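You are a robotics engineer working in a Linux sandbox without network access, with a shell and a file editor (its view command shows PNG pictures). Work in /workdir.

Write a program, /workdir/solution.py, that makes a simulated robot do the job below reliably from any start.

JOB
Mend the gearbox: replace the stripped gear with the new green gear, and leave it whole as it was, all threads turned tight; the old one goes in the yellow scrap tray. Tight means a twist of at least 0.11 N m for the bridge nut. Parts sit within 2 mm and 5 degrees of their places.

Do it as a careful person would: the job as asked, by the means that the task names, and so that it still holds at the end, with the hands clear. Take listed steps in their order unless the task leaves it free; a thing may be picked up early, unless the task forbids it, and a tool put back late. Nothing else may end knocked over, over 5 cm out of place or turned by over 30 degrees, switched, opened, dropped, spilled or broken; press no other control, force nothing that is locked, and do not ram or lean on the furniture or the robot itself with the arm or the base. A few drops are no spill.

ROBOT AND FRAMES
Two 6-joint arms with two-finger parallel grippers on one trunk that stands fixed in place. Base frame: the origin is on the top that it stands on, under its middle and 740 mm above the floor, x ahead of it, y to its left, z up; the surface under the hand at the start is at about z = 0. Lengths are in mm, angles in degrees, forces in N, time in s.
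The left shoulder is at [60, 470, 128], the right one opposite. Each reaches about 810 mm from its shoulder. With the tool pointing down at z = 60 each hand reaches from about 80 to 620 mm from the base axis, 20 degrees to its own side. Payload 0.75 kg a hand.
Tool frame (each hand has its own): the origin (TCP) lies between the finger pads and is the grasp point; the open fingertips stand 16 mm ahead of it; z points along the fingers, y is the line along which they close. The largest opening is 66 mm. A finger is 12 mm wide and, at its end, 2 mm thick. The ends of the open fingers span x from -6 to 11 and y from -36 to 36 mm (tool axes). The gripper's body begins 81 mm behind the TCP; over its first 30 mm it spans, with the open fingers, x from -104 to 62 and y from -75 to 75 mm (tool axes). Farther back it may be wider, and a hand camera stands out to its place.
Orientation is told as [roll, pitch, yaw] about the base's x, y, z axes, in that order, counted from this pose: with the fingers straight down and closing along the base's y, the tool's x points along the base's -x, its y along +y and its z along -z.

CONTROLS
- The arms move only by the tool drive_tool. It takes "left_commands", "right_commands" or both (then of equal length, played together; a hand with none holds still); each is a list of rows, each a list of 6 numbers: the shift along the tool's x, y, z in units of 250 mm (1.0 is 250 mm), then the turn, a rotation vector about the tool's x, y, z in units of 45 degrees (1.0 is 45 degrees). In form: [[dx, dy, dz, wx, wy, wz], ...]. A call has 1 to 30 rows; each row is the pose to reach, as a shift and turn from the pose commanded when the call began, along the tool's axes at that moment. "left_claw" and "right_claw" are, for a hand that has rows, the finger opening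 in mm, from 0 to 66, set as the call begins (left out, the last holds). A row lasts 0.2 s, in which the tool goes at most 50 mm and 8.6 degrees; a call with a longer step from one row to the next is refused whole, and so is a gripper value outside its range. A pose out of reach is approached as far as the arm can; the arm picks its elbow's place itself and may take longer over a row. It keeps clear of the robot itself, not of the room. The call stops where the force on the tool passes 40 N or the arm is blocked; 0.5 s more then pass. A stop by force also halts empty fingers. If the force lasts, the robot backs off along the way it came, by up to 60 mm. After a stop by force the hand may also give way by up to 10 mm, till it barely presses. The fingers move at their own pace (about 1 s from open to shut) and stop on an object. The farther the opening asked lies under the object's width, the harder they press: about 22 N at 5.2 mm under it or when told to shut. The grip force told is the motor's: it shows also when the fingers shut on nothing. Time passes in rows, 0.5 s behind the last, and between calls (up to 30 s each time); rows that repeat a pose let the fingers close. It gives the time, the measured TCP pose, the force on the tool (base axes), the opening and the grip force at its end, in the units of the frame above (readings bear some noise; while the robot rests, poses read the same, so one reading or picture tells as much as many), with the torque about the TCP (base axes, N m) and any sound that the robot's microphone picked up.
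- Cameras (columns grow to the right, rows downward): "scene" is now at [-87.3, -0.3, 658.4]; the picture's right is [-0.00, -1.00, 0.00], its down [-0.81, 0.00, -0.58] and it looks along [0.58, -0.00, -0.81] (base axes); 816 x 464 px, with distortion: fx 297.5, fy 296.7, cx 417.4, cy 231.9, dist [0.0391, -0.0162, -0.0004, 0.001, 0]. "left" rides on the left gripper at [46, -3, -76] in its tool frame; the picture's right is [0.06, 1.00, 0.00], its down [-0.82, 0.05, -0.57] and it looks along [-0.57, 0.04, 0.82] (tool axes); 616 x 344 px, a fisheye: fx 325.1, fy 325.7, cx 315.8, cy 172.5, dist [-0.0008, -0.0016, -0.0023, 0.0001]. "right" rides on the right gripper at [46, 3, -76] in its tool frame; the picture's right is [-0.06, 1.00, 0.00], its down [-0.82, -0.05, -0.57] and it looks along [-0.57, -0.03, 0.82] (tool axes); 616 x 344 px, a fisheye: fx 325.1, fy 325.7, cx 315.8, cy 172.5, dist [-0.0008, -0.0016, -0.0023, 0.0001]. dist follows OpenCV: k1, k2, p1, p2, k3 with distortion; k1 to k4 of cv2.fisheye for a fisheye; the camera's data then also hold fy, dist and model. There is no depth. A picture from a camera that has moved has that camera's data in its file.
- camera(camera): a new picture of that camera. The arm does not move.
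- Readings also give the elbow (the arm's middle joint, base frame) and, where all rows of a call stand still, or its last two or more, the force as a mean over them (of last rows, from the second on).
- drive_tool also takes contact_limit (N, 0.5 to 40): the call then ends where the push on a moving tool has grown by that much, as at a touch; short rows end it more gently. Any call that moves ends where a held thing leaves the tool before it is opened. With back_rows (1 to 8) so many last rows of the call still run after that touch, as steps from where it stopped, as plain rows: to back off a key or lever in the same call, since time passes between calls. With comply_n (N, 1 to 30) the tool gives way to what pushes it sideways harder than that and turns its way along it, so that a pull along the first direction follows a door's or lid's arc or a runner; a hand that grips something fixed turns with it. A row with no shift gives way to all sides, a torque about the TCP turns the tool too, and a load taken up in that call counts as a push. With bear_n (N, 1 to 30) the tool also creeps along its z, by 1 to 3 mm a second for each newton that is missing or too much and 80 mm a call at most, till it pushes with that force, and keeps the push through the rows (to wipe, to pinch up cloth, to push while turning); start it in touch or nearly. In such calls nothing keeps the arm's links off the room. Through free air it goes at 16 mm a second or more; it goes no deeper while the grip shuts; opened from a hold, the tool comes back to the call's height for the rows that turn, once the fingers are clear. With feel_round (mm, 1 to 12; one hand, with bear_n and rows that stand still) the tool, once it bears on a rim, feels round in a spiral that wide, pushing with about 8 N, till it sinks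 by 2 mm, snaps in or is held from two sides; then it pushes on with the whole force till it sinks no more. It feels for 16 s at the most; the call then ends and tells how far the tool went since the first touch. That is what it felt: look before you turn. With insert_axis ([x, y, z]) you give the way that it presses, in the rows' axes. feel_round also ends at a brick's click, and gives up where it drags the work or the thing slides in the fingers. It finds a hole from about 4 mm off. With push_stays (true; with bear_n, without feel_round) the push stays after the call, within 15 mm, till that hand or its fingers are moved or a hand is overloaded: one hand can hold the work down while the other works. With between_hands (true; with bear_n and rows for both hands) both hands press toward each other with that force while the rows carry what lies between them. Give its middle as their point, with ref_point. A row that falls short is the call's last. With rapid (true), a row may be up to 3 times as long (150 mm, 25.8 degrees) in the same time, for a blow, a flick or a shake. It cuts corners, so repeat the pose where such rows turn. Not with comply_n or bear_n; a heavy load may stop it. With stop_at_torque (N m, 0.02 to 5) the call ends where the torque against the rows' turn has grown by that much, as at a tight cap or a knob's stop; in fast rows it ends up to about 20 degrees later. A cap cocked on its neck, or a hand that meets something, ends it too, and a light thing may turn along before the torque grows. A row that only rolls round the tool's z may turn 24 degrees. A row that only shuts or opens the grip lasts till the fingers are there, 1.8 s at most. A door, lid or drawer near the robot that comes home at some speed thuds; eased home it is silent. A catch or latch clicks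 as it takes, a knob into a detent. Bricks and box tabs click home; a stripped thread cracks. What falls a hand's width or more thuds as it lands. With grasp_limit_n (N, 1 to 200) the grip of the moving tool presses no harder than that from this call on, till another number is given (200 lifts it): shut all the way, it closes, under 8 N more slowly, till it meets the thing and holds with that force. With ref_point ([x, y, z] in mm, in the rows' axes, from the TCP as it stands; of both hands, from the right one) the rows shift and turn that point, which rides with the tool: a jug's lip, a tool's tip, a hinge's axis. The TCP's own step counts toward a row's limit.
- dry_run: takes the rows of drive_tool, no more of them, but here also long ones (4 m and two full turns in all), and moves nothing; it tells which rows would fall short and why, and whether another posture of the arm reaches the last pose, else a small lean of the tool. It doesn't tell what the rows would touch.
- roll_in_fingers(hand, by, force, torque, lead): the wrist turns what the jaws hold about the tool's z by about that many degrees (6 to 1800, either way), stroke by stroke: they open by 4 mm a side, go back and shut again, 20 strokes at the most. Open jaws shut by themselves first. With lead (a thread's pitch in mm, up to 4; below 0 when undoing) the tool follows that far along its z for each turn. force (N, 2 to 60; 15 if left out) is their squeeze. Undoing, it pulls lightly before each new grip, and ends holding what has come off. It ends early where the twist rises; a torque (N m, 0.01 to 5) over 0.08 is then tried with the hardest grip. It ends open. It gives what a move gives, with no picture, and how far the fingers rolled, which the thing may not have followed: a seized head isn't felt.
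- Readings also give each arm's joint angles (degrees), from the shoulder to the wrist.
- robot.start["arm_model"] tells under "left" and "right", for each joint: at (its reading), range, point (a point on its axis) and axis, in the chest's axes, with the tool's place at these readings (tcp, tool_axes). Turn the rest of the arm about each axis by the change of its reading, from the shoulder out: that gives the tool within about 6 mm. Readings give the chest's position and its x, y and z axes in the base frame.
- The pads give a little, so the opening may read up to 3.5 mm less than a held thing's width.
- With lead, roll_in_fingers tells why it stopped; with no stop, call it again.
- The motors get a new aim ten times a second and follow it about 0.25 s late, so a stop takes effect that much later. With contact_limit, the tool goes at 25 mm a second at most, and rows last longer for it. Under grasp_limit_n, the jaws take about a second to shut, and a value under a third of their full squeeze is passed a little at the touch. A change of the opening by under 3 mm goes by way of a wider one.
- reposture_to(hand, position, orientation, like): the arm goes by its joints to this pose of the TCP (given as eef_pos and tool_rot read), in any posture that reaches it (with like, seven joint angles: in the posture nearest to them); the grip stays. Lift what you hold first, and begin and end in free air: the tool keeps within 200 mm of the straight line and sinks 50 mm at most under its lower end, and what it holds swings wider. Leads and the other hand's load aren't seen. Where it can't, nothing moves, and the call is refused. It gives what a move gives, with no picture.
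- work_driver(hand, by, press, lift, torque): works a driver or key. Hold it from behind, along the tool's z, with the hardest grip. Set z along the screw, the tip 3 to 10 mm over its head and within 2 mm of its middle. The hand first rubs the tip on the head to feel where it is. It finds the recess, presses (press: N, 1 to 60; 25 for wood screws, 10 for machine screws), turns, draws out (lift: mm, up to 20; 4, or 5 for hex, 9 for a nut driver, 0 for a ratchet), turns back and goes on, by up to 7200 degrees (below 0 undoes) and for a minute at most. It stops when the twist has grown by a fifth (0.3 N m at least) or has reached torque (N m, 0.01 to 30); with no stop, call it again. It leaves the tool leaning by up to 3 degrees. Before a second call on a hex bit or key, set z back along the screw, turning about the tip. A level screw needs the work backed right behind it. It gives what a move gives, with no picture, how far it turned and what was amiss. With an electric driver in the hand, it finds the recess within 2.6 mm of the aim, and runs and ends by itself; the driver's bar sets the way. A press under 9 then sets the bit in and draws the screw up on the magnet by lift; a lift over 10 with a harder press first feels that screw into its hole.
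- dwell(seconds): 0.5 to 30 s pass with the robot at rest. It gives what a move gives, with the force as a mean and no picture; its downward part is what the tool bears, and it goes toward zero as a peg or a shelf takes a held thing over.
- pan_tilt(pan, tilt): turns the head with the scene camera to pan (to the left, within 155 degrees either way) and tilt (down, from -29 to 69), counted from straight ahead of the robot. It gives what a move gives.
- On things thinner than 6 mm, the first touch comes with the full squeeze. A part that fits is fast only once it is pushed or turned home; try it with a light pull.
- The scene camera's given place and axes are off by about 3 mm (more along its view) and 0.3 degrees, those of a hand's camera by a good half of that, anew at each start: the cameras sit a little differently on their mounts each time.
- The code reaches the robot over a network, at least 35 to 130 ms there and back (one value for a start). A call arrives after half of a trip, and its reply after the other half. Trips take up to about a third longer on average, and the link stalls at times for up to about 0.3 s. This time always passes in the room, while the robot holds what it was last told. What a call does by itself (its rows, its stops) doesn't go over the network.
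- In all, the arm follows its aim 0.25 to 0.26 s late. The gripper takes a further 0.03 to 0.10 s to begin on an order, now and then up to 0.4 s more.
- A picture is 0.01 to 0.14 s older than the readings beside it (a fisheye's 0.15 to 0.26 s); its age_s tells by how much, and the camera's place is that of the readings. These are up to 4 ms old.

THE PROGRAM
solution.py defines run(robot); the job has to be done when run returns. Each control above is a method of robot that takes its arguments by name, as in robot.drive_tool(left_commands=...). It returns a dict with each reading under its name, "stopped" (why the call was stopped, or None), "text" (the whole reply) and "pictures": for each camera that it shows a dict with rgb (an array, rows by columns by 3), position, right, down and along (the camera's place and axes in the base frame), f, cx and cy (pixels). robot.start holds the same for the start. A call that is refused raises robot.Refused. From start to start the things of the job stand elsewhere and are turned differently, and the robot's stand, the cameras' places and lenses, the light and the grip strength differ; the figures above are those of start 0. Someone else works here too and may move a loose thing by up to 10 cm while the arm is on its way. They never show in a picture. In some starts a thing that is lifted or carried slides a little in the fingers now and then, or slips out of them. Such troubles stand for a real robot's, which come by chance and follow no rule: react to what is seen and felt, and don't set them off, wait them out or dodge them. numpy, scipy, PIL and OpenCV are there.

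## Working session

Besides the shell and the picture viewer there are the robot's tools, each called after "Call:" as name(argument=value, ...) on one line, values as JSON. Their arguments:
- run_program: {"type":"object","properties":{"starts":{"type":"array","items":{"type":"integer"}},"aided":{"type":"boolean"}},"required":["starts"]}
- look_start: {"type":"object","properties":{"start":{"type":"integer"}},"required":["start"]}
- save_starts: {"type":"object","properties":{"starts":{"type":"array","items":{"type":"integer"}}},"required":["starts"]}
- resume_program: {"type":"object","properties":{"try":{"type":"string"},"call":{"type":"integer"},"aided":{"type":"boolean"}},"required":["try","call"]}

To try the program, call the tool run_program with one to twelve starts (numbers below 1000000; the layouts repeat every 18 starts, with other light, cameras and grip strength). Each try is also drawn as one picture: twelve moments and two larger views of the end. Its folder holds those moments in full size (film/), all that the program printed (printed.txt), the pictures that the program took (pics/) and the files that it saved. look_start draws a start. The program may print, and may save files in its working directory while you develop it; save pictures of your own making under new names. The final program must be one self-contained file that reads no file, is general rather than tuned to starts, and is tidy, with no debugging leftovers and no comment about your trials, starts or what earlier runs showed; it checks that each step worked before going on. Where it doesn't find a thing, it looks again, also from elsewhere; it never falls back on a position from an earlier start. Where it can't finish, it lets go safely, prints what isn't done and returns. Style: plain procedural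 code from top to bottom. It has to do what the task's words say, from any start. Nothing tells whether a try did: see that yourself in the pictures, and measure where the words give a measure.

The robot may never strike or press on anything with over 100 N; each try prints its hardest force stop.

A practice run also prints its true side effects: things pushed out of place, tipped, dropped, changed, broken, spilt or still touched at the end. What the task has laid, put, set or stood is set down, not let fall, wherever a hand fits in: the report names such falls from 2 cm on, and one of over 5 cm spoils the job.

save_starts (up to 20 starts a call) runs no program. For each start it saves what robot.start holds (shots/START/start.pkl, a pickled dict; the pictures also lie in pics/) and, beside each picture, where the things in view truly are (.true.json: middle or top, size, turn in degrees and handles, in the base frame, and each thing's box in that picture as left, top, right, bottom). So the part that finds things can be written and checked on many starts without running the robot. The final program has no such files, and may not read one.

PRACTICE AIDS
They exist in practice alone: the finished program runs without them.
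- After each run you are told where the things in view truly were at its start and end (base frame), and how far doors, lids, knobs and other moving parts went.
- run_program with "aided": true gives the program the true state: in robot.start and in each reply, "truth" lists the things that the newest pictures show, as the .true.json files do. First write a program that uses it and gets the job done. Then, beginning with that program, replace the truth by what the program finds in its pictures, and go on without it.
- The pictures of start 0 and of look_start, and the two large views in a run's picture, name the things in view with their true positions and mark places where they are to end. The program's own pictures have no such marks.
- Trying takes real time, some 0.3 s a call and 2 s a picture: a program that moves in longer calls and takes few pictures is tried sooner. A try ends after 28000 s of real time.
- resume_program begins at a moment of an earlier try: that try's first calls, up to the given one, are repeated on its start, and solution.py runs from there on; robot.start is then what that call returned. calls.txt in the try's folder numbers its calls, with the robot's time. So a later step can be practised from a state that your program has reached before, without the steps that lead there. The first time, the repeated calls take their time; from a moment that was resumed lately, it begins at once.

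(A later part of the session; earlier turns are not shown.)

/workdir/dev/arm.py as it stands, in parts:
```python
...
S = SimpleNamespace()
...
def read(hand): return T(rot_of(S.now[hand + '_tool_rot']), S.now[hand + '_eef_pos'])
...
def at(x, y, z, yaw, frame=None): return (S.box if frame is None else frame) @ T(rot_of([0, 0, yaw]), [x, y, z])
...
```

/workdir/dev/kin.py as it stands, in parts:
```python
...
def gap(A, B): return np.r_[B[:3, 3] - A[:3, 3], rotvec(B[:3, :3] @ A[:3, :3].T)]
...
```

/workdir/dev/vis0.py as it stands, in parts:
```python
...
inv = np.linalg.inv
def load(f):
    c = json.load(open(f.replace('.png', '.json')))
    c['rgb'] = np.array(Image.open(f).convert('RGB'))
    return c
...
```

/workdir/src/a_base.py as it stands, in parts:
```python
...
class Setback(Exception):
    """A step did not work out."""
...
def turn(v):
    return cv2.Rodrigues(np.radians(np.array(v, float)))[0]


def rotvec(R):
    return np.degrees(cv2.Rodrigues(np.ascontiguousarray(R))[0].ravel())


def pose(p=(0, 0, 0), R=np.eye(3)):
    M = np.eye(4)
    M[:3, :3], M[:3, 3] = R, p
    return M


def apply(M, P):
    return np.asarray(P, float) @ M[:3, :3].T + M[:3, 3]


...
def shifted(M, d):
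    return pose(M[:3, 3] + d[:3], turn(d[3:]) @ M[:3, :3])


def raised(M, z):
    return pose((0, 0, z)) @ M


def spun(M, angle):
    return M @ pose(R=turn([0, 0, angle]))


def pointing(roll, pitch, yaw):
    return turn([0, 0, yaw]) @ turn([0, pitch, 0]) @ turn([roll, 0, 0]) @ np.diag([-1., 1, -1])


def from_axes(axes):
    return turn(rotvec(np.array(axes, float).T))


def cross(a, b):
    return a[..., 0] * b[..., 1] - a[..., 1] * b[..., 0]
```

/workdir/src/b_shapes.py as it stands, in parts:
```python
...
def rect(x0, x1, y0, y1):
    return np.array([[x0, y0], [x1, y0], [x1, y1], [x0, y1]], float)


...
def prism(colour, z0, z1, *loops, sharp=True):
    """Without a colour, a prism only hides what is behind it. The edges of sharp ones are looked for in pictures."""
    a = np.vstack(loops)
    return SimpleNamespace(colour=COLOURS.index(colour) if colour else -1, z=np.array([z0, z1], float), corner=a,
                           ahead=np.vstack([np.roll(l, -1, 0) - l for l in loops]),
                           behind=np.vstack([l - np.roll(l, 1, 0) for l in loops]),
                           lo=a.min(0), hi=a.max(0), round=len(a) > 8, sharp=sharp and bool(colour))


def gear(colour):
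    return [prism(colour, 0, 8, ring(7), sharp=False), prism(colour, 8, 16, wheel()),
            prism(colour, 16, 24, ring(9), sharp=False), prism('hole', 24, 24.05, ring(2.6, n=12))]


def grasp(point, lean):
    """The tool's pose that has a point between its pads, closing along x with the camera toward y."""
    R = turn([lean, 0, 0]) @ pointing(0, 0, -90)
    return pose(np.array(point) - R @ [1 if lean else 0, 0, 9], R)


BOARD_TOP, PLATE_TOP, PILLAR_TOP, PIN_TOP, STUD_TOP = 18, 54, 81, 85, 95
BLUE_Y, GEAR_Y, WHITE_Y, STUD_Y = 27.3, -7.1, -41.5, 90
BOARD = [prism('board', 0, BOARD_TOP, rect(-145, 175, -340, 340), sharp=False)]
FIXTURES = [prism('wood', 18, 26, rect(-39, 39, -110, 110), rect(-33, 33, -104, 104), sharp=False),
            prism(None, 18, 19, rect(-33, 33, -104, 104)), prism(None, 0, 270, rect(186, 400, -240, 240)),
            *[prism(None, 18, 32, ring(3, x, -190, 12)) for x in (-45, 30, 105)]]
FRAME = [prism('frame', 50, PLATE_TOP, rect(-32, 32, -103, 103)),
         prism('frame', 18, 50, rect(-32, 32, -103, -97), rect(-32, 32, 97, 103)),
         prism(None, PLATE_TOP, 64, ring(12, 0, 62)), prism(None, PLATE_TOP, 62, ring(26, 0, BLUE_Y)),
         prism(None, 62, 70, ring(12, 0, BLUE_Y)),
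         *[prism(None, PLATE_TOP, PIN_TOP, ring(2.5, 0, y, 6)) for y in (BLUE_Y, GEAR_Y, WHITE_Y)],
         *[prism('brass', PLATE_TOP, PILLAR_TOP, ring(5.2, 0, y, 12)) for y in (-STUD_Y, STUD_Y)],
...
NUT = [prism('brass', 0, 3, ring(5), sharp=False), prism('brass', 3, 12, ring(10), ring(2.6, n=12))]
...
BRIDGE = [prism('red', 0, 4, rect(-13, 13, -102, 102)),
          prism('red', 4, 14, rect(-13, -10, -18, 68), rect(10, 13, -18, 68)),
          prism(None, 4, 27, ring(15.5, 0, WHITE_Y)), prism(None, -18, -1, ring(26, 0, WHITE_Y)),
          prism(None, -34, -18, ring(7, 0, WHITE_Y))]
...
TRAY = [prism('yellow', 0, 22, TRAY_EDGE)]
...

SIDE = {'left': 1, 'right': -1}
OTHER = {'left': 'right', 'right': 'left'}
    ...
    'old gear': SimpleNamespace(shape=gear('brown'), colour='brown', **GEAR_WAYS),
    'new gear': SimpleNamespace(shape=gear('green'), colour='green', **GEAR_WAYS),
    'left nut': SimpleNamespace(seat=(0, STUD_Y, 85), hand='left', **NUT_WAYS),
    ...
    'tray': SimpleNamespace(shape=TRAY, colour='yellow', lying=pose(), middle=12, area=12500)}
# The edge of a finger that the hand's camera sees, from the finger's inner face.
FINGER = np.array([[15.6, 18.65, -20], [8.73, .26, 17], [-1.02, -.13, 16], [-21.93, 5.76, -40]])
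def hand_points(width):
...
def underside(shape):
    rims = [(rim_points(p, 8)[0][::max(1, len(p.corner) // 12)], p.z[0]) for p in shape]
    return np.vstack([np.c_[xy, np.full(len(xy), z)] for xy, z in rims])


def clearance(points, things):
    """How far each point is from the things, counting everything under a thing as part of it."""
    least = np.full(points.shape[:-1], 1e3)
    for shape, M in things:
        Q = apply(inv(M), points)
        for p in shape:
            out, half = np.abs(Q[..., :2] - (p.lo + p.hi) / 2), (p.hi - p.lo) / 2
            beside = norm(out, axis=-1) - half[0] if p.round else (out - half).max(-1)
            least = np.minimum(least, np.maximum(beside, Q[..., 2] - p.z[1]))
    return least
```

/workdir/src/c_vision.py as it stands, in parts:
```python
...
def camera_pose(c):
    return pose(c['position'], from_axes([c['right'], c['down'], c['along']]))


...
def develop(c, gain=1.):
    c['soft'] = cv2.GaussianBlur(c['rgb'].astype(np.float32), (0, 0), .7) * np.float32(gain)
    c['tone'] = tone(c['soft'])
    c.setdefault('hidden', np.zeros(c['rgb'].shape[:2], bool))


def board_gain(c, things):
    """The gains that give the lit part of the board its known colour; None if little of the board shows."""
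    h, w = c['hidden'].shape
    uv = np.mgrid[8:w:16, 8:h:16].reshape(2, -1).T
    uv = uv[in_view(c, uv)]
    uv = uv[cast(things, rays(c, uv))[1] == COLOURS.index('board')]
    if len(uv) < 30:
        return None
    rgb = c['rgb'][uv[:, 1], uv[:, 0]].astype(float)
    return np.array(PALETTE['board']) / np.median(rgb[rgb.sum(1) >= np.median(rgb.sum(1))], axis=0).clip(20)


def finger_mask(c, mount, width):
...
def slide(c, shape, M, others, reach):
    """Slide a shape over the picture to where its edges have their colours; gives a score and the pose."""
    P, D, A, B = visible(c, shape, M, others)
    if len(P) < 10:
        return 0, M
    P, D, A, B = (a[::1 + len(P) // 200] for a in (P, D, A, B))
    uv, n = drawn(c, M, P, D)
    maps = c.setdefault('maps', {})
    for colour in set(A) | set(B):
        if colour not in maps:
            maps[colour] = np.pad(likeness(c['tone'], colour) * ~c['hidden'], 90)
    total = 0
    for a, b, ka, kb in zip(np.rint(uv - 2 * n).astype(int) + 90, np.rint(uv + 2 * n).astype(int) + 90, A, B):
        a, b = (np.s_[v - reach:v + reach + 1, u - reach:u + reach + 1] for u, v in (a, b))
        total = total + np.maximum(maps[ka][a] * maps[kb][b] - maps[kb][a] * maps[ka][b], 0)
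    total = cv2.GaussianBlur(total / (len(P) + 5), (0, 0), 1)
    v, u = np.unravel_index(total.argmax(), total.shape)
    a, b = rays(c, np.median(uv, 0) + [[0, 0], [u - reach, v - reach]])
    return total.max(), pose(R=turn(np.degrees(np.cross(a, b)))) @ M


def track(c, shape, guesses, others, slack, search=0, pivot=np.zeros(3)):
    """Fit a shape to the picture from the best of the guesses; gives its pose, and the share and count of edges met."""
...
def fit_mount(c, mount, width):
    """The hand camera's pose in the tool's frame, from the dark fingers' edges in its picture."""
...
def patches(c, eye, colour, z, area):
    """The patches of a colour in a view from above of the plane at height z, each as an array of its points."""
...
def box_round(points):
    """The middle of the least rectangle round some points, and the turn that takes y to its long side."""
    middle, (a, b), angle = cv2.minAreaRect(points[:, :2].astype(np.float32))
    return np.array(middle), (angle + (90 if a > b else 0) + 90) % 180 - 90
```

View /workdir/pics/m.png

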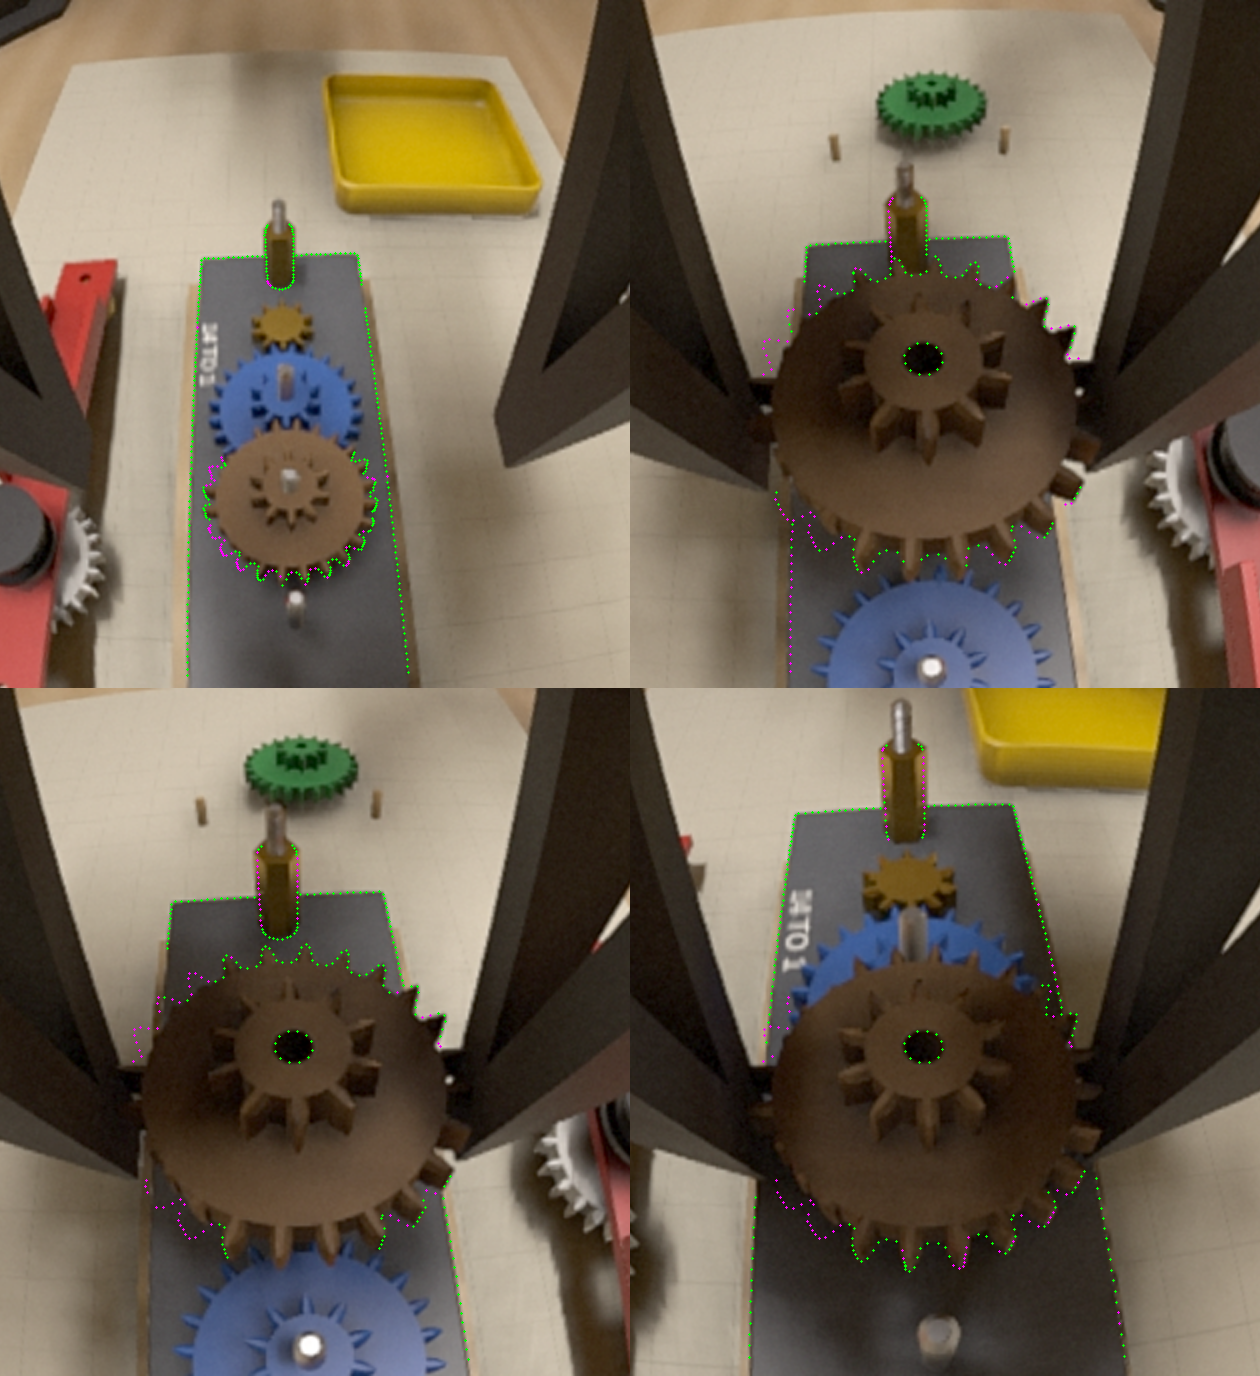

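```bash
cd /workdir && python3 - <<'E'
s=open('src/b_shapes.py').read()
a=s.index("SIDE = {"); b=s.index("# The edge of a finger")
s=s[:a]+'''# The left hand as it steadies the frame.
STEADYING = [prism(None, 54, 130, rect(-50, -19, 76, 150), rect(19, 50, 76, 150)),
             prism(None, 85, 300, rect(-78, 78, 130, 330)), prism(None, 195, 300, rect(-26, 26, 85, 140)),
             prism(None, 62, 100, rect(-16, 16, 150, 210))]

SIDE = {'left': 1, 'right': -1}
OTHER = {'left': 'right', 'right': 'left'}
# spins: turns that leave a part as it was; phases: turns to try when looking for it; middle, area: its patch from above
GEAR_WAYS = dict(seat=(0, GEAR_Y, PLATE_TOP), hand='right', grasp=grasp((0, 0, 12), 15), opening=66, width=49,
                 spins=range(0, 360, 15), phases=(0, -5, 5), lying=pose(), middle=12, area=1600)
NUT_WAYS = dict(shape=NUT, colour='brass', grasp=spun(grasp((0, 0, 11), 0), 180), opening=34, width=18.3,
                spins=range(0, 360, 15), phases=(0,), lying=pose(), middle=8, area=330)
PARTS = {
    'old gear': SimpleNamespace(shape=gear('brown'), colour='brown', **GEAR_WAYS),
    'new gear': SimpleNamespace(shape=gear('green'), colour='green', **GEAR_WAYS),
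    'left nut': SimpleNamespace(seat=(0, STUD_Y, 85), hand='left', **NUT_WAYS),
    'right nut': SimpleNamespace(seat=(0, -STUD_Y, 85), hand='right', **NUT_WAYS),
    'bridge': SimpleNamespace(shape=BRIDGE, colour='red', seat=(0, 0, PILLAR_TOP), hand='right',
                              grasp=grasp((0, -9, 5), 15), opening=44, width=25.3, spins=(0,), phases=(0,),
                              lying=pose((0, 0, 18.2), turn([-10.2, 0, 0])), middle=24, area=4600),
    'tray': SimpleNamespace(shape=TRAY, colour='yellow', phases=(0,), lying=pose(), middle=12, area=10000)}
'''+s[b:]
s=s.replace('''def gear(colour):''','''def moved(shape, by):
    return [SimpleNamespace(**{**vars(p), 'z': p.z + by[2], 'corner': p.corner + by[:2],
                               'lo': p.lo + by[:2], 'hi': p.hi + by[:2]}) for p in shape]


def gear(colour):''')
s=s.replace('''    """How far each point is from the things, counting everything under a thing as part of it."""''','''    """How far the points stay from the things."""''')
s=s.replace('''    least = np.full(points.shape[:-1], 1e3)
''','''    least = np.inf
''').replace('''            least = np.minimum(least, np.maximum(beside, Q[..., 2] - p.z[1]))''','''            least = min(least, np.maximum(beside, np.abs(Q[..., 2] - p.z.mean()) - np.ptp(p.z) / 2).min())''')
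s=s.replace("closing along x with the camera toward y.","closing along x with the camera on the y side.")
open('src/b_shapes.py','w').write(s)
s=open('src/c_vision.py').read()
s=s.replace('''    c.setdefault('hidden', np.zeros(c['rgb'].shape[:2], bool))
''','''    c['maps'] = {}
    c.setdefault('hidden', np.zeros(c['rgb'].shape[:2], bool))
''').replace("maps = c.setdefault('maps', {})","maps = c['maps']")
s=s.replace('''def board_gain(c, things):
    """The gains that give the lit part of the board its known colour; None if little of the board shows."""''','''def board_gain(c, things, gain):
    """The gains that give the lit part of the board its known colour; the given ones if little of the board shows."""''').replace('''    if len(uv) < 30:
        return None''','''    if len(uv) < 30:
        return gain''')
open('src/c_vision.py','w').write(s)
E
cat > src/d_arm.py <<'E'
# ---------------------------------------------------------------- the arms

USED = [0, 1, 3, 4, 5, 6]  # the joints that move
PLAY = np.array([.28, .62, .3, .1, .05, .22])  # how far friction holds each joint behind its aim
ROW = np.array([250, 250, 250, 45, 45, 45])


def hear(reply):
    S.now.update(reply)
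    for hand, a in S.arm.items():
        a.read = pose(S.now[hand + '_eef_pos'], pointing(*S.now[hand + '_tool_rot']))
    return reply


def meet_arm(hand):
    """An arm's joints and camera. Its error takes a read pose to the true one, its sag takes it to the commanded one."""
    a, model, c = S.arm[hand], S.now['arm_model'][hand], S.now['pictures'][hand]
    chest = pose(S.now['chest position'], from_axes(S.now['chest axes']))
    axes = np.array(model['axis'])[USED] @ chest[:3, :3].T
    a.axes, a.points = axes / norm(axes, axis=1, keepdims=True), apply(chest, np.array(model['point'])[USED])
    a.zero, a.end = np.array(model['at'])[USED], chest @ pose(model['tcp'], from_axes(model['tool_axes']))
    a.low, a.high = np.array(model['range'])[USED].T
    a.low[2], a.low[5], a.high[5] = 38, -np.inf, np.inf  # the elbow stays bent; the wrist's roll is checked afterwards
    a.aim, a.sag, a.error, a.gain = a.read, np.zeros(6), np.zeros(6), 1.
    a.held, a.grip, a.steadying, a.sighted = None, None, False, None
    develop(c)
    a.told_mount = inv(a.read) @ camera_pose(c)
    a.mount = fit_mount(c, a.told_mount, width(hand))


def angles(hand):
    return np.array(S.now[hand + '_joint angles'])[USED]


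def width(hand):
    return S.now[hand + '_grip_width']


def tool(hand):
    """The tool's true pose in the gearbox's frame."""
    return inv(S.box) @ shifted(S.arm[hand].read, S.arm[hand].error)


def as_read(hand, M):
    return shifted(S.box @ M, -S.arm[hand].error)


def carried(hand):
    return tool(hand) @ S.arm[hand].grip


def carrying(hand, M):
    return M @ inv(S.arm[hand].grip)


def forward(a, q):
    """The pose that would be read at these joint angles, and its change with each of them."""
    M, axes, points = np.eye(4), [], []
    for axis, point, angle in zip(a.axes, a.points, q - a.zero):
        axes.append(M[:3, :3] @ axis)
        points.append(apply(M, point))
        R = turn(axis * angle)
        M = M @ pose(point - R @ point, R)
    M = M @ a.end
    return M, np.vstack([np.radians(np.cross(axes, M[:3, 3] - np.array(points))).T, np.array(axes).T])


def joints(a, goal, q):
    """The joint angles that come nearest to a pose, found from q on."""
    weight = np.array([1, 1, 1, 2, 2, 2.])
    for _ in range(40):
        M, J = forward(a, q)
        J, e = J * weight[:, None], gap(M, goal) * weight
        step = np.linalg.solve(J.T @ J + .01 * np.eye(6), J.T @ e)
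        J = J * ~((q <= a.low) & (step < 0) | (q >= a.high) & (step > 0))
        step = np.linalg.solve(J.T @ J + .01 * np.eye(6), J.T @ e)
        q = np.clip(q + step / max(1, np.abs(step).max() / 25), a.low, a.high)
        if np.abs(step).max() < .003:
            break
    return q


def posture(hand, M):
    """The joint angles for a pose in the gearbox's frame, and whether they reach it."""
    a, goal, q = S.arm[hand], as_read(hand, M), a_zero(hand)
    x = forward(a, q)[0][:3, 0]
    q[5] += SIDE[hand] * np.degrees(np.arctan2(cross(x, goal[:3, 0]), x[:2] @ goal[:2, 0]))
    q = joints(a, goal, q)
    q[5] = (q[5] + 180) % 360 - 180
    return q, norm(gap(forward(a, q)[0], goal)) < 1 and abs(q[5]) < 169


def a_zero(hand):
    return S.arm[hand].zero.copy()


def play(hand, rows, aim, claw=None, **more):
    """Play rows that end at aim, and notice a stop or the loss of what the hand holds."""
    a = S.arm[hand]
    more[hand + '_commands'] = (np.array(rows) / ROW).tolist()
    if claw is not None:
        more[hand + '_claw'] = float(claw)
    stopped = hear(S.robot.drive_tool(**more))['stopped']
    a.aim = shifted(a.read, a.sag) if stopped else aim
    if stopped and a.held and 'stop_at_torque' not in more:
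        hear(S.robot.dwell(seconds=1))
    if a.held and width(hand) < PARTS[a.held].width * .6:
        name, M = a.held, carried(hand)
        S.at[name], a.held = pose((*M[:2, 3], BOARD_TOP)) @ PARTS[name].lying, None
        S.lost.add(name)
        raise Setback('the %s slipped out of the fingers' % name)
    return stopped


def drive(hand, poses, claw=None):
    start = inv(S.arm[hand].aim)
    stopped = play(hand, [gap(np.eye(4), start @ M) for M in poses], poses[-1], claw)
    if stopped:
        raise Setback('the %s hand was stopped: %s' % (hand, stopped))


def move(hand, goal, pace=25, hold=1, touch=False):
    """Go straight to a pose, leading each joint by its play. Unless it touches something, learn the sag from it."""
    a, goal, q = S.arm[hand], as_read(hand, goal), angles(hand)
    M, way = a.read, gap(a.read, goal)
    n = min(29 - hold, int(max(norm(way[:3]) / pace, norm(way[3:]) / 6)) + 1)
    model, J = forward(a, q)
    pull = gap(M, a.aim) - a.sag
    lag = np.clip(np.linalg.lstsq(J, pull, rcond=1e-3)[0], -PLAY, PLAY)
    pull, poses = pull - J @ lag, []
    for t in np.arange(1, n + 1) / n:
        before, q = q, q + np.linalg.lstsq(J, gap(forward(a, q)[0], shifted(model, way * t)), rcond=1e-3)[0]
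        J, lag = forward(a, q)[1], np.clip(lag + (q - before) * PLAY / .06, -PLAY, PLAY)
        poses.append(shifted(shifted(M, way * t), a.sag + J @ lag + pull * (1 - t)))
    drive(hand, poses + poses[-1:] * hold)
    if not touch:
        a.sag += .35 * gap(a.read, goal).clip(-6, 6)


def settle(hand, goal, near=.6, tries=4):
    for _ in range(tries):
        if norm(gap(tool(hand), goal) / [1, 1, 2, 1.2, 1.2, 1.2]) > near:
            move(hand, goal)


def fingers(hand, opening):
    """Open or shut the fingers, with the arm at ease where it is."""
    a = S.arm[hand]
    drive(hand, [shifted(a.read, a.sag)] * 2, opening)
    for _ in range(3):
        if abs(width(hand) - opening) > 2 and (opening or S.now[hand + '_finger_force'] < 10):
            drive(hand, [a.aim] * 2)


def spin(hand, angle, rise=0., pace=22, **more):
    """Roll the downward tool, anticlockwise as seen from above."""
    n = int(abs(angle) / pace) + 1
    rows = np.outer(np.arange(1, n + 1) / n, [0, 0, -rise, 0, 0, -angle])
    return play(hand, rows, S.arm[hand].aim @ pose(rows[-1, :3], turn(rows[-1, 3:])), **more)


def sweep(a, q0, q1, step):
    """The read poses on the way between two postures, at most step mm and step / 5 degrees apart."""
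    poses = [forward(a, q)[0] for q in np.linspace(q0, q1, 13)]
    longest = max(max(norm(d[:3]), 5 * norm(d[3:])) for d in map(gap, poses, poses[1:]))
    return [forward(a, q)[0] for q in np.linspace(q0, q1, int(12 * longest / step) + 2)]


def travel(hand, goal, opening=None):
    """Go up, across and down to a pose, as low as the things on the way allow."""
    a, start, around = S.arm[hand], tool(hand), things(hand) + [(BOARD, np.eye(4))]
    points = hand_points(max(width(hand), opening or 0))
    if a.held:
        points = np.vstack([points, apply(a.grip, underside(PARTS[a.held].shape))])
    for height in max(start[2, 3], goal[2, 3]) + np.arange(0, 130, 12):
        q0, q1 = (posture(hand, raised(M, height - M[2, 3]))[0] for M in (start, goal))
        q1[5] = q1[5].clip(-169, 169)
        way = [inv(S.box) @ shifted(M, a.error) for M in sweep(a, q0, q1, 10)]
        if clearance(np.array([apply(M, points) for M in way]), around) > 12:
            break
    a.steadying = False
    if height > start[2, 3] + 1:
        move(hand, way[0], hold=0)
    poses = [shifted(M, a.sag) for M in sweep(a, angles(hand), q1, 33)]
    for i in range(0, len(poses), 24):
        drive(hand, poses[i:i + 24], opening)
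    if opening and abs(width(hand) - opening) > 2:
        fingers(hand, opening)
    move(hand, goal if posture(hand, goal)[1] else inv(S.box) @ shifted(forward(a, posture(hand, goal)[0])[0], a.error))


def rest(hand):
    goal = inv(S.box) @ pose((250, 330 * SIDE[hand], 200), pointing(0, 0, 0))
    if norm(gap(tool(hand), goal)) > 30:
        travel(hand, goal)
E
python3 - <<'E'
s=open('/workdir/src/d_arm.py').read()
s=s.replace("a, goal, q = S.arm[hand], as_read(hand, M), a_zero(hand)","a, goal, q = S.arm[hand], as_read(hand, M), S.arm[hand].zero.copy()").replace('''def a_zero(hand):
    return S.arm[hand].zero.copy()


''','')
s=s.replace("    x = forward(a, q)[0][:3, 0]\n","    x = a.end[:3, 0]\n")
open('/workdir/src/d_arm.py','w').write(s)
E
cat > src/e_look.py <<'E'
# ---------------------------------------------------------------- what is where

AROUND = (-220, 184, -420, 420)  # where things may lie, in the gearbox's frame


def gearbox(without=None):
    fitted = [p for name in S.fitted if name != without for p in moved(PARTS[name].shape, S.at[name][:3, 3])]
    return FRAME + FIXTURES + fitted


def things(hand=None, without=None):
    """Shapes and poses of the gearbox, the loose things and the other hand, if it steadies the frame."""
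    loose = [(PARTS[name].shape, M) for name, M in S.at.items() if name != without and name not in S.fitted]
    hands = [(STEADYING, facing(OTHER[h])) for h, a in S.arm.items() if a.steadying and h != hand]
    return [(gearbox(without), np.eye(4))] + loose + hands


def facing(hand):
    """The half turn that makes the right hand's way with a thing the left hand's."""
    return pose(R=turn([0, 0, 180 * (hand == 'left')]))


def eye(hand):
    return tool(hand) @ S.arm[hand].mount if hand else S.scene_eye


def in_sight(hand, without=None):
    """The gearbox, the other things, the board and what the hand holds, in the frame of its camera (or the scene's)."""
    held = S.arm[hand].held if hand else None
    mine = [(PARTS[held].shape, carried(hand))] if held not in (None, without) else []
    return [(shape, inv(eye(hand)) @ M) for shape, M in things(hand, without) + [(BOARD, np.eye(4))] + mine]


def photograph(hand):
    a, c = S.arm[hand], S.robot.camera(camera=hand)['pictures'][hand]
    a.read = camera_pose(c) @ inv(a.told_mount)
    c['hidden'] = finger_mask(c, a.mount, width(hand))
    a.gain = board_gain(c, in_sight(hand), a.gain)
    develop(c, a.gain)
    return c


def sight(hand, c):
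    """Correct the arm's readings by where its camera sees the gearbox; tells whether it does."""
    a, (box, *others) = S.arm[hand], in_sight(hand)
    doubt = 12.
    if a.sighted is not None:
        way = gap(a.sighted, a.read)
        doubt = min(6, 1.2 + norm(way[:3]) / 70 + norm(a.read[:3, 2] - a.sighted[:3, 2]) * 5 + abs(way[5]) / 150)
    for doubt in (doubt, doubt + 6):
        M, share, count = track(c, box[0], [box[1]], others, np.repeat([doubt, doubt / 3], 3),
                                int(min(80, 7 * doubt - 8)) if doubt > 2 else 0, tool(hand)[:3, 3])
        if share > .5 and count > 35:
            a.error, a.sighted = gap(a.read, S.box @ inv(M) @ inv(a.mount)), a.read
            return True
    return False


def inspect(hand, c):
    """See how the held part sits in the fingers."""
    a, part = S.arm[hand], PARTS[S.arm[hand].held]
    slack = (1.5, 4, 3, 4, 1, 1 if a.held == 'bridge' else 5)
    for search in (0, 25):
        M, share, count = track(c, part.shape, [inv(a.mount) @ a.grip], in_sight(hand, a.held), slack, search,
                                part.grasp[:3, 3])
        if share > .5 and count > 12:
            a.grip = a.mount @ M
            return True
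    return False


def watch(hand):
    """Look at the gearbox and at what the hand holds."""
    c = photograph(hand)
    if S.arm[hand].held:
        inspect(hand, c)
    if not sight(hand, c):
        raise Setback('the %s hand does not see the gearbox' % hand)
    return c


def locate(hand, c, name, guesses, search):
    """Fit a thing to the picture near one of the guesses; tells whether it is there."""
    part = PARTS[name]
    guesses = [inv(eye(hand)) @ spun(M, phase) for M in guesses for phase in part.phases]
    M, share, count = track(c, part.shape, guesses, in_sight(hand, name), (15, 15, 2.5, 1.5, 1.5, 10), search)
    if share > .45 and count > 14:
        S.at[name] = eye(hand) @ M
        S.lost.discard(name)
        return True
    return False


def candidates(hand, c, name):
    """Poses for a thing on the patches of its colour that no other thing accounts for, the likeliest first."""
    part, z = PARTS[name], BOARD_TOP + PARTS[name].middle
    found = []
    for points in patches(c, eye(hand), part.colour, z, AROUND):
        middle, yaw = box_round(points)
        misfit = abs(np.log(4 * len(points) / part.area))
        if misfit < 1.4 and clearance(np.array([[*middle, BOARD_TOP + 5]]), things(hand, name)) > 0:
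            found.append((misfit, pose((*middle, BOARD_TOP), turn([0, 0, yaw])) @ part.lying))
    return [M for _, M in sorted(found, key=lambda f: f[0])[:3]]


def spot(hand, c, name):
    """Find a thing in a hand's picture, where it should be or anywhere else."""
    return (locate(hand, c, name, [S.at[name]], 35)
            or any(locate(hand, c, name, [M], 25) for M in candidates(hand, c, name)))


def survey(c):
    """Find the gearbox, by its red bridge, then the new gear and the tray in a picture of the scene."""
    develop(c)
    camera, shape, best = camera_pose(c), gearbox() + BOARD, (0, None, 1.)
    reds = patches(c, camera, 'red', PILLAR_TOP + 4, (120, 560, -350, 350))
    for patch in sorted(reds, key=len)[-4:]:
        middle, yaw = box_round(np.vstack([p for p in reds if (np.abs(p.mean(0) - patch.mean(0))[:2] < [25, 150]).all()]))
        guess = inv(camera) @ pose((*middle, 0), turn([0, 0, yaw]))
        gain = board_gain(c, [(shape, guess)], 1.)
        develop(c, gain)
        M, share, count = track(c, shape, [guess], [], (20, 20, 3, .4, .4, 5), 8)
        if share > .5 and share * count > best[0]:
            best = share * count, M, gain
    score, M, S.scene_gain = best
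    if score < 60:
        return False
    S.box, S.scene_eye = pose((*(camera @ M)[:2, 3], 0), turn(rotvec((camera @ M)[:3, :3]) * [0, 0, 1])), inv(M)
    develop(c, S.scene_gain)
    for name in ('tray', 'new gear'):
        for M in candidates(None, c, name)[:1]:
            S.at[name] = M
    return 'tray' in S.at and 'new gear' in S.at


def scene():
    c = S.robot.camera(camera='scene')['pictures']['scene']
    develop(c, S.scene_gain)
    return c


def viewpoint(hand, x, y):
    """A pose from which the hand's camera looks down on a place from well above it."""
    shoulder = apply(inv(S.box), S.arm[hand].points[0])
    yaw = np.degrees(np.arctan2(y - shoulder[1], x - shoulder[0]))
    R = pointing(0, 0, yaw)
    return pose(np.array([x, y, 165]) + 105 * R[:, 0], R)


def search(hand, name):
    """Look for a thing that is not where it was: from above its old place, from the head, then all over the board."""
    x, y = S.at[name][:2, 3]
    travel(hand, viewpoint(hand, x, y), 66)
    if spot(hand, photograph(hand), name):
        return
    for h in S.arm:
        rest(h)
    places = [M[:2, 3] for M in candidates(None, scene(), name)]
    grid = [(u, v) for u in (-100, 90) for v in (-240, -80, 80, 240)]
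    for u, v in places + sorted(grid, key=lambda p: np.hypot(p[0] - x, p[1] - y)):
        h = hand if posture(hand, viewpoint(hand, u, v))[1] or S.arm[OTHER[hand]].held else OTHER[hand]
        rest(OTHER[h])
        travel(h, viewpoint(h, u, v), None if S.arm[h].held else 66)
        if spot(h, photograph(h), name):
            return
    raise Setback('the %s is nowhere to be seen' % name)
E
cat > src/f_job.py <<'E'
# ---------------------------------------------------------------- picking up and setting down

def grasp_for(hand, name, M):
    """Of the poses that are the same to a part lying at M, the one that the hand grasps best; None if there is none."""
    part, around = PARTS[name], things(hand, name)
    points, ranked = hand_points(part.opening), []
    for angle in part.spins:
        G = spun(M, angle) @ part.grasp
        room = clearance(np.array([apply(raised(G, z), points) for z in (0, 12, 25, 50)]), around)
        if room > 3:
            ranked.append((norm(gap(facing(hand), spun(M, angle))[3:]) / 12 - min(room, 14), angle))
    for _, angle in sorted(ranked):
        if all(posture(hand, raised(spun(M, angle) @ part.grasp, z))[1] for z in (0, 45)):
            return spun(M, angle)
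    return None


def free_spot(name, wish, hands):
    """The place on the board nearest to the wish where a part is out of the way and these hands can grasp it."""
    part, around = PARTS[name], things(hands[0], name)
    places = [(x, y) for x in (-105, -88, 88, 105) for y in range(-260, 261, 20)]
    for room in (22, 10):
        for place in sorted(places, key=lambda p: np.hypot(p[0] - wish[0], p[1] - wish[1])):
            M = pose((*place, BOARD_TOP)) @ part.lying
            if clearance(apply(M, underside(part.shape)), around) > room:
                grasps = [grasp_for(hand, name, M) for hand in hands]
                if all(G is not None for G in grasps):
                    return grasps[0]
    raise Setback('there is no room for the ' + name)


def take(hand, name):
    """Shut the fingers on a part."""
    a, part = S.arm[hand], PARTS[name]
    fingers(hand, 0)
    if not part.width - 5 < width(hand) < part.width + 4:
        fingers(hand, min(66, part.width + 10))
        raise Setback('the fingers did not get hold of the ' + name)
    a.held, a.grip = name, inv(tool(hand)) @ S.at.pop(name)
    S.fitted.discard(name)


def let_go(hand, opening):
    a = S.arm[hand]
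    S.at[a.held], a.held = carried(hand), None
    fingers(hand, opening)


def pick(hand, name):
    """Pick up a part that lies on the board."""
    part = PARTS[name]
    for _ in range(4):
        if name in S.lost:
            search(hand, name)
        M = grasp_for(hand, name, S.at[name])
        if M is None:
            raise Setback('the %s hand cannot get at the %s' % (hand, name))
        S.at[name] = M
        travel(hand, raised(M @ part.grasp, 45), part.opening)
        c = photograph(hand)
        if not spot(hand, c, name):
            S.lost.add(name)
        elif norm(gap(M, S.at[name]) * [1, 1, 1, 0, 0, 1]) < 15:
            settle(hand, raised(S.at[name] @ part.grasp, 22), 1.5)
            if locate(hand, photograph(hand), name, [S.at[name]], 15):
                break
    else:
        raise Setback('the %s does not show clearly' % name)
    settle(hand, raised(S.at[name] @ part.grasp, 15), 1)
    move(hand, S.at[name] @ part.grasp, 6)
    settle(hand, S.at[name] @ part.grasp, 1.2, 2)
    take(hand, name)
    move(hand, raised(tool(hand), 25), 8)
    inspect(hand, photograph(hand))


def set_down(hand, M):
    """Set the held part down at a pose."""
    name = S.arm[hand].held
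    travel(hand, raised(carrying(hand, M), 30))
    c = photograph(hand)
    inspect(hand, c)
    settle(hand, raised(carrying(hand, M), 12), 1.5)
    move(hand, raised(carrying(hand, M), -2), 3, 2, touch=True)
    let_go(hand, min(PARTS[name].opening, width(hand) + 13))
    move(hand, raised(tool(hand), 35), 12)
    if not spot(hand, photograph(hand), name):
        S.lost.add(name)


def fetch(hand, name):
    """Get a part into a hand; where that cannot reach it, the other hand first brings it nearer."""
    other = OTHER[hand]
    if S.arm[hand].held == name:
        return
    if name in S.lost:
        search(hand, name)
    if not S.arm[other].held and grasp_for(hand, name, S.at[name]) is None:
        rest(other)
        if grasp_for(hand, name, S.at[name]) is None:
            rest(hand)
            pick(other, name)
    if S.arm[other].held:
        set_down(other, free_spot(S.arm[other].held, (-88, -S.box[1, 3]), [other, hand]))
        rest(other)
    pick(hand, name)


# ---------------------------------------------------------------- work on the gearbox

PITCH, STROKE = .8, 300
THREAD_TOP = 90  # the height of a nut that is just on its thread
AIMS = [(0, 0), (0, 0), (0, 2), (0, -2), (2, 0), (-2, 0), (0, 4), (0, -4)]


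def over_seat(name, z, x=0, y=0, yaw=0):
    part = PARTS[name]
    return pose((x, part.seat[1] + y, z), turn([0, 0, yaw])) @ facing(part.hand)


def steady(hand):
    """Press the frame down at this hand's end, with the open fingertips on its plate."""
    a = S.arm[hand]
    if a.steadying:
        return
    if a.sighted is None:
        travel(hand, facing(hand) @ pose((0, -90, 170), pointing(0, 0, 90)), 66)
        watch(hand)
    leaning = facing(hand) @ pose((0, -92, 0), turn([50, 0, 0]) @ pointing(0, 0, 90))
    travel(hand, pose((0, 25 * SIDE[hand], 135)) @ leaning, 42)
    watch(hand)
    settle(hand, raised(leaning, 115), 2)
    settle(hand, raised(leaning, 84), 2)
    watch(hand)
    settle(hand, raised(leaning, 80), 1.2)
    move(hand, raised(leaning, 61), 3, touch=True)
    a.steadying = True
    if not 65 < tool(hand)[2, 3] < 78:
        travel(hand, raised(leaning, 135))
        raise Setback('the %s hand did not come to rest on the frame' % hand)


def come_over(hand, G, opening):
    """Bring the open fingers round a part of the gearbox."""
    if norm(gap(tool(hand), raised(G, 35))) > 45:
        travel(hand, raised(G, 35), opening)
    else:
        fingers(hand, opening)
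        move(hand, raised(tool(hand), G[2, 3] + 35 - tool(hand)[2, 3]))
    watch(hand)
    settle(hand, raised(G, 20), 1.5)
    watch(hand)
    settle(hand, raised(G, 16), 1)
    move(hand, G, 6)
    settle(hand, G, .9, 2)


def stroke(hand, name, way, **more):
    """Swing the open fingers back, take the nut and turn it: way 1 undoes it. Tells how far it turned, and of a stop."""
    spin(hand, -way * STROKE / 2 - SIDE[hand] * angles(hand)[5])
    R = tool(hand)[:3, :3]
    upright = turn(np.degrees(np.cross(R[:, 2], [0, 0, -1]))) @ R
    settle(hand, pose((S.at[name] @ PARTS[name].grasp)[:3, 3], upright), .9, 3)
    fingers(hand, 0)
    if abs(width(hand) - PARTS[name].width) > 4:
        fingers(hand, 28)
        raise Setback('the fingers did not get hold of the ' + name)
    start = angles(hand)[5]
    stopped = spin(hand, way * STROKE, way * PITCH * STROKE / 360, 20, **more)
    turned = abs(angles(hand)[5] - start)
    S.at[name] = over_seat(name, np.clip(S.at[name][2, 3] + way * PITCH * turned / 360, PARTS[name].seat[2], THREAD_TOP))
    return turned, stopped


def unscrew(hand, name):
    come_over(hand, over_seat(name, S.at[name][2, 3]) @ PARTS[name].grasp, 28)
    for strokes in (int((THREAD_TOP + .7 - S.at[name][2, 3]) / PITCH * 360 / STROKE) + 1, 2, 2):
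        for _ in range(strokes):
            if width(hand) < 24:
                fingers(hand, 28)
            stroke(hand, name, 1)
        M, G = S.at[name], tool(hand)
        take(hand, name)
        move(hand, raised(G, 6), 2, 2, touch=True)
        sight(hand, photograph(hand))
        if carried(hand)[2, 3] > THREAD_TOP + 3:
            move(hand, raised(tool(hand), 12), 5)
            return
        move(hand, G, 2, touch=True)
        let_go(hand, 28)
        S.at[name] = M
        S.fitted.add(name)
    raise Setback('the %s does not come off' % name)


def pull_off(hand, name, height):
    come_over(hand, over_seat(name, S.at[name][2, 3]) @ PARTS[name].grasp, PARTS[name].opening)
    take(hand, name)
    move(hand, raised(tool(hand), height - carried(hand)[2, 3]), 3)
    watch(hand)


def take_off(name):
    """Take a part off the gearbox and set it down on the board."""
    hand = PARTS[name].hand
    if name not in S.fitted:
        fetch(hand, name)
    else:
        steady(OTHER[hand])
        if 'nut' in name:
            unscrew(hand, name)
        else:
            pull_off(hand, name, 132 if name == 'bridge' else 98)
    wish = {'bridge': (88, -40), 'old gear': (-88, -S.box[1, 3])}.get(name, (-88, 140 * SIDE[hand]))
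    set_down(hand, free_spot(name, wish, [hand, 'left'] if name == 'old gear' else [hand]))


def lower(hand, name, z, x=0, y=0, yaw=0):
    """Gently lower the held part toward a height over its seat, and tell the height that it gets to."""
    move(hand, carrying(hand, over_seat(name, z, x, y, yaw)), 2, 2, touch=True)
    return carried(hand)[2, 3]


def thread_on(hand, name, clear, blocked):
    """Line the held part up at a clear height and lower it past the one where a pin beside its hole would block it."""
    for x, y in AIMS:
        settle(hand, carrying(hand, over_seat(name, clear, x, y)), 1.2)
        watch(hand)
        settle(hand, carrying(hand, over_seat(name, clear, x, y)))
        if lower(hand, name, blocked - 8, x, y) < blocked - 2.2:
            return
    settle(hand, carrying(hand, over_seat(name, clear)), 1.2)
    raise Setback('the %s does not go on' % name)


def bring_over(name, height):
    hand = PARTS[name].hand
    fetch(hand, name)
    steady(OTHER[hand])
    travel(hand, carrying(hand, over_seat(name, height)))
    watch(hand)
    return hand


def leave(hand, name, z, opening):
    """Leave the held part on the gearbox."""
    let_go(hand, opening)
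    S.at[name] = over_seat(name, z)
    S.fitted.add(name)


def fit_gear(name):
    hand = bring_over(name, 103)
    thread_on(hand, name, PIN_TOP + 5, PIN_TOP - .5)
    for yaw in (0, 5, -5, 9, -9, 0):
        if lower(hand, name, PLATE_TOP - 3, yaw=yaw) < PLATE_TOP + 2:
            leave(hand, name, PLATE_TOP, 66)
            move(hand, raised(tool(hand), 35), 10)
            return
    move(hand, carrying(hand, over_seat(name, 98)), 3)
    raise Setback('the new gear does not mesh')


def fit_bridge(name):
    part, hand = PARTS[name], bring_over(name, 134)
    thread_on(hand, name, 124, 109)
    thread_on(hand, name, STUD_TOP + 4, STUD_TOP)
    height = lower(hand, name, PILLAR_TOP - 4)
    leave(hand, name, PILLAR_TOP, part.opening)
    move(hand, raised(tool(hand), 35), 10)
    watch(hand)
    if height > PILLAR_TOP + 2:
        raise Setback('the bridge does not sit down')


def screw_on(name):
    hand = PARTS[name].hand
    if name in S.fitted:
        steady(OTHER[hand])
        come_over(hand, S.at[name] @ PARTS[name].grasp, 28)
    else:
        bring_over(name, 107)
        thread_on(hand, name, STUD_TOP + 4, STUD_TOP - .5)
        leave(hand, name, THREAD_TOP, 28)
    for _ in range(12):
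        turned, stopped = stroke(hand, name, -1, stop_at_torque=.15)
        if stopped:
            for _ in range(8):
                spin(hand, -2.5, pace=2)
                if S.now[hand + '_moment'][2] > .3:
                    break
            tight = S.now[hand + '_moment'][2] > .22
            drive(hand, [S.arm[hand].aim] * 3, 28)
            if tight:
                move(hand, raised(tool(hand), 22), 10)
                return
        else:
            fingers(hand, 28)
    raise Setback('the %s does not get tight' % name)


def scrap(name):
    """Set the old gear down in the tray."""
    hand = 'left'
    rest('right')
    fetch(hand, name)
    for _ in range(3):
        x, y = S.at['tray'][:2, 3]
        travel(hand, carrying(hand, pose((x, y - 45, 85)) @ facing(hand)))
        if not spot(hand, photograph(hand), 'tray'):
            search(hand, 'tray')
        if norm(S.at['tray'][:2, 3] - [x, y]) < 15:
            break
    x, y = S.at['tray'][:2, 3]
    set_down(hand, pose((x, y, BOARD_TOP + 2)) @ facing(hand))


# ---------------------------------------------------------------- the job

STEPS = [(take_off, 'left nut'), (take_off, 'right nut'), (take_off, 'bridge'), (take_off, 'old gear'),
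         (fit_gear, 'new gear'), (fit_bridge, 'bridge'), (screw_on, 'right nut'), (screw_on, 'left nut'),
         (scrap, 'old gear')]


def begin(robot):
    S.robot, S.now, S.arm = robot, {}, {hand: SimpleNamespace() for hand in SIDE}
    S.box, S.fitted, S.lost = np.eye(4), {'old gear', 'bridge', 'left nut', 'right nut'}, set()
    S.at = {name: pose(PARTS[name].seat) for name in S.fitted}
    hear(robot.start)
    for hand in SIDE:
        meet_arm(hand)
    if not survey(robot.start['pictures']['scene']):
        raise Setback('the gearbox, the new gear and the tray do not all show')
    rest('left')


def run(robot):
    begin(robot)
    for step, name in STEPS:
        for _ in range(3):
            try:
                step(name)
                break
            except Setback as why:
                print('Setback:', why)
        else:
            print('Not done')
            return
    for hand in SIDE:
        rest(hand)
E
cat > dev/t10.py <<'E'
import json,pickle,time,sys
for f in ('a_base','b_shapes','c_vision','d_arm','e_look','f_job'): exec(open('/workdir/src/%s.py'%f).read())
np.set_printoptions(precision=0,suppress=True,linewidth=200)
rest=lambda h:0
for i in range(18):
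    s=pickle.load(open('/workdir/shots/%d/start.pkl'%i,'rb')); t0=time.time()
    begin(SimpleNamespace(start=s)); out='%d %s'%(i,S.box[:2,3])
    def chk(h,M,tag):
        q,ok=posture(h,M); return '' if ok else ' !%s%s'%(tag,q)
    for h in SIDE:
        L=facing(h) @ pose((0, -92, 0), turn([50, 0, 0]) @ pointing(0, 0, 90))
        out+=chk(h,raised(L,61),h+'steady')+chk(h,pose((0,25*SIDE[h],135))@L,h+'hover')+chk(h,facing(h) @ pose((0, -90, 170), pointing(0, 0, 90)),h+'first')
        if i==0: print(h,posture(h,raised(L,61)))
    for n,z in (('left nut',120),('right nut',120),('bridge',134),('new gear',103)):
        out+=chk(PARTS[n].hand,over_seat(n,z)@PARTS[n].grasp,n)
    for name in ('left nut','right nut','bridge','old gear'):
        hand=PARTS[name].hand; S.arm[hand].steadying=False; S.arm[OTHER[hand]].steadying=True; S.fitted.discard(name); S.at.pop(name)
        wish = {'bridge': (88, -40), 'old gear': (-88, -S.box[1, 3])}.get(name, (-88, 140 * SIDE[hand]))
        M=S.at[name]=free_spot(name, wish, [hand, 'left'] if name == 'old gear' else [hand]); out+=' %s %.0f'%(M[:2,3],rotvec(M[:3,:3])[2])
    G=grasp_for('right','new gear',S.at['new gear']); out+=' new %s'%(None if G is None else rotvec(G[:3,:3])[2].round())
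    if G is None:
        S.arm['left'].steadying=False; G=grasp_for('right','new gear',S.at['new gear']); L=grasp_for('left','new gear',S.at['new gear'])
        out+=' %s left %s %s'%(G is not None,L is not None,free_spot('new gear',(-88,-S.box[1,3]),['left','right'])[:2,3])
    S.at.pop('new gear'); S.arm['left'].steadying=True
    out+=str([grasp_for(h,n,S.at[n]) is not None for h,n in (('right','bridge'),('right','right nut'),('left','left nut'),('left','old gear'))])
    print(out,'%.1f'%(time.time()-t0))
E
python3 dev/t10.py
```

```text
left (array([  53.,   12.,  125.,   91.,   27., -117.]), np.True_)
right (array([  44.,    5.,  136.,   91.,   33., -125.]), np.True_)
0 [255. -35.] [-88. 140.] 180 [ -88. -140.] 0 [ 88. -40.] 0 [-88.  40.] -45 new 0.0[True, True, True, True] 2.1
1 [354. -38.] [-88. 140.] 180 [ -88. -140.] 0 [ 88. -40.] 0 [-88.  40.] -45 new 0.0[True, True, True, True] 1.2
2 [348. -37.] [-88. 140.] 180 [ -88. -140.] 0 [ 88. -40.] 0 [-88.  40.] -45 new -15.0[True, True, True, True] 1.9
3 [306. -95.] [-88. 140.] 180 [ -88. -140.] 0 [ 88. -40.] 0 [-88.  80.] -30 new 0.0[True, True, True, True] 2.0
4 [357. -40.] [-88. 140.] 180 [ -88. -140.] 0 [ 88. -40.] 0 [-88.  40.] -45 new 0.0[True, True, True, True] 2.0
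5 [250. -39.] [-88. 140.] 180 [ -88. -140.] 0 [ 88. -40.] 0 [-88.  40.] -45 new 0.0[True, True, True, True] 1.9
6 [354. -38.] [-88. 140.] 180 [ -88. -140.] 0 [ 88. -40.] 0 [-88. -60.] -45 new 0.0[True, True, True, True] 2.0
7 [352.   8.] [-88. 140.] 180 [ -88. -140.] 0 [ 88. -40.] 0 [-88.   0.] -45 new 0.0[True, True, True, True] 2.0
8 [304.  14.] [-105.  140.] -150 [ -88. -140.] 0 [ 88. -40.] 0 [-88. -20.] -45 new 0.0[True, True, True, True] 2.0
9 [353. -36.] [-88. 140.] 180 [ -88. -140.] 0 [105. -40.] 0 [-88.  40.] -45 new -12.0[True, True, True, True] 1.9
10 [351. -36.] [-88. 140.] 180 [ -88. -140.] 0 [ 88. -40.] 0 [-88.  40.] -45 new 3.0[True, True, True, True] 1.6
11 [302. -84.] [-88. 140.] 180 [ -88. -140.] 0 [ 88. -40.] 0 [-88.  80.] -30 new -90.0[True, True, True, True] 2.0
12 [346.  13.] [-88. 160.] 180 [ -88. -140.] 0 [ 88. -40.] 0 [-88. -20.] -45 new -45.0[True, True, True, True] 2.0
13 [246.   7.] [-88. 140.] -165 [ -88. -100.] 0 [ 88. -40.] 0 [-88.   0.] -45 new 30.0[True, True, True, True] 2.0
14 [298. -88.] [-88. 140.] 180 [ -88. -140.] 0 [-88. -20.] 0 [88. 80.] 30 new 0.0[True, True, True, True] 2.6Traceback (most recent call last):
  File "/workdir/dev/t10.py", line 19, in <module>
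    M=S.at[name]=free_spot(name, wish, [hand, 'left'] if name == 'old gear' else [hand]); out+=' %s %.0f'%(M[:2,3],rotvec(M[:3,:3])[2])
                 ~~~~~~~~~^^^^^^^^^^^^^^^^^^^^^^^^^^^^^^^^^^^^^^^^^^^^^^^^^^^^^^^^^^^^^^
  File "<string>", line 29, in free_spot
Setback: there is no room for the old gear
```

```bash
cd /workdir && python3 - <<'E'
s=open('src/b_shapes.py').read()
s=s.replace('''            prism(None, 18, 19, rect(-33, 33, -104, 104)), prism(None, 0, 270, rect(186, 400, -240, 240)),
''','''            prism(None, 18, 19, rect(-33, 33, -104, 104)),
            *[prism(None, 0, z, rect(x, 400, -240, 240)) for x, z in ((186, 50), (212, 120), (250, 270))],
''').replace("FIXTURES = [","# The rim round the frame, the leaflet and three pegs.\nFIXTURES = [")
open('src/b_shapes.py','w').write(s)
s=open('src/f_job.py').read()
s=s.replace("for x in (-105, -88, 88, 105)","for x in (-108, -88, 88, 108, 128)").replace('''    for room in (22, 10):
''','''    for room, hands in ((22, hands), (10, hands), (10, hands[:1])):
''')
open('src/f_job.py','w').write(s)
E
sed -i 's/for i in range(18)/for i in (6,12,14,15,16,17)/' dev/t10.py; python3 dev/t10.py
```

```text
6 [354. -38.] [-88. 140.] 180 [ -88. -140.] 0 [ 88. -40.] 0 [-88. -60.] -45 new 0.0[True, True, True, True] 2.0
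12 [346.  13.] [-88. 160.] 180 [ -88. -140.] 0 [ 88. -40.] 0 [-88. -20.] -45 new -45.0[True, True, True, True] 2.0
14 [298. -88.] [-88. 140.] 180 [ -88. -140.] 0 [-88. -20.] 0 [88. 80.] 30 new 30.0[True, True, True, True] 2.6
15 [354. -38.] [-88. 140.] 180 [ -88. -140.] 0 [-88. -20.] 0 [88.  0.] 15 new None False left True [-108.  180.][True, True, True, False] 27.7
16 [353. -86.] !leftfirst[ 58.  41.  38.  -0.  98. -32.] [-88. 140.] 180 [-108. -140.] 0 [ 88. -40.] 0 [-108.   80.] -60 new 57.0[True, True, True, True] 1.7
17 [349. -88.] !leftfirst[ 58.  41.  38.  -0.  98. -32.] [-88. 140.] 180 [ -88. -140.] 0 [ 88. -40.] 0 [-108.   80.] -60 new 0.0[True, True, True, True] 2.0
```

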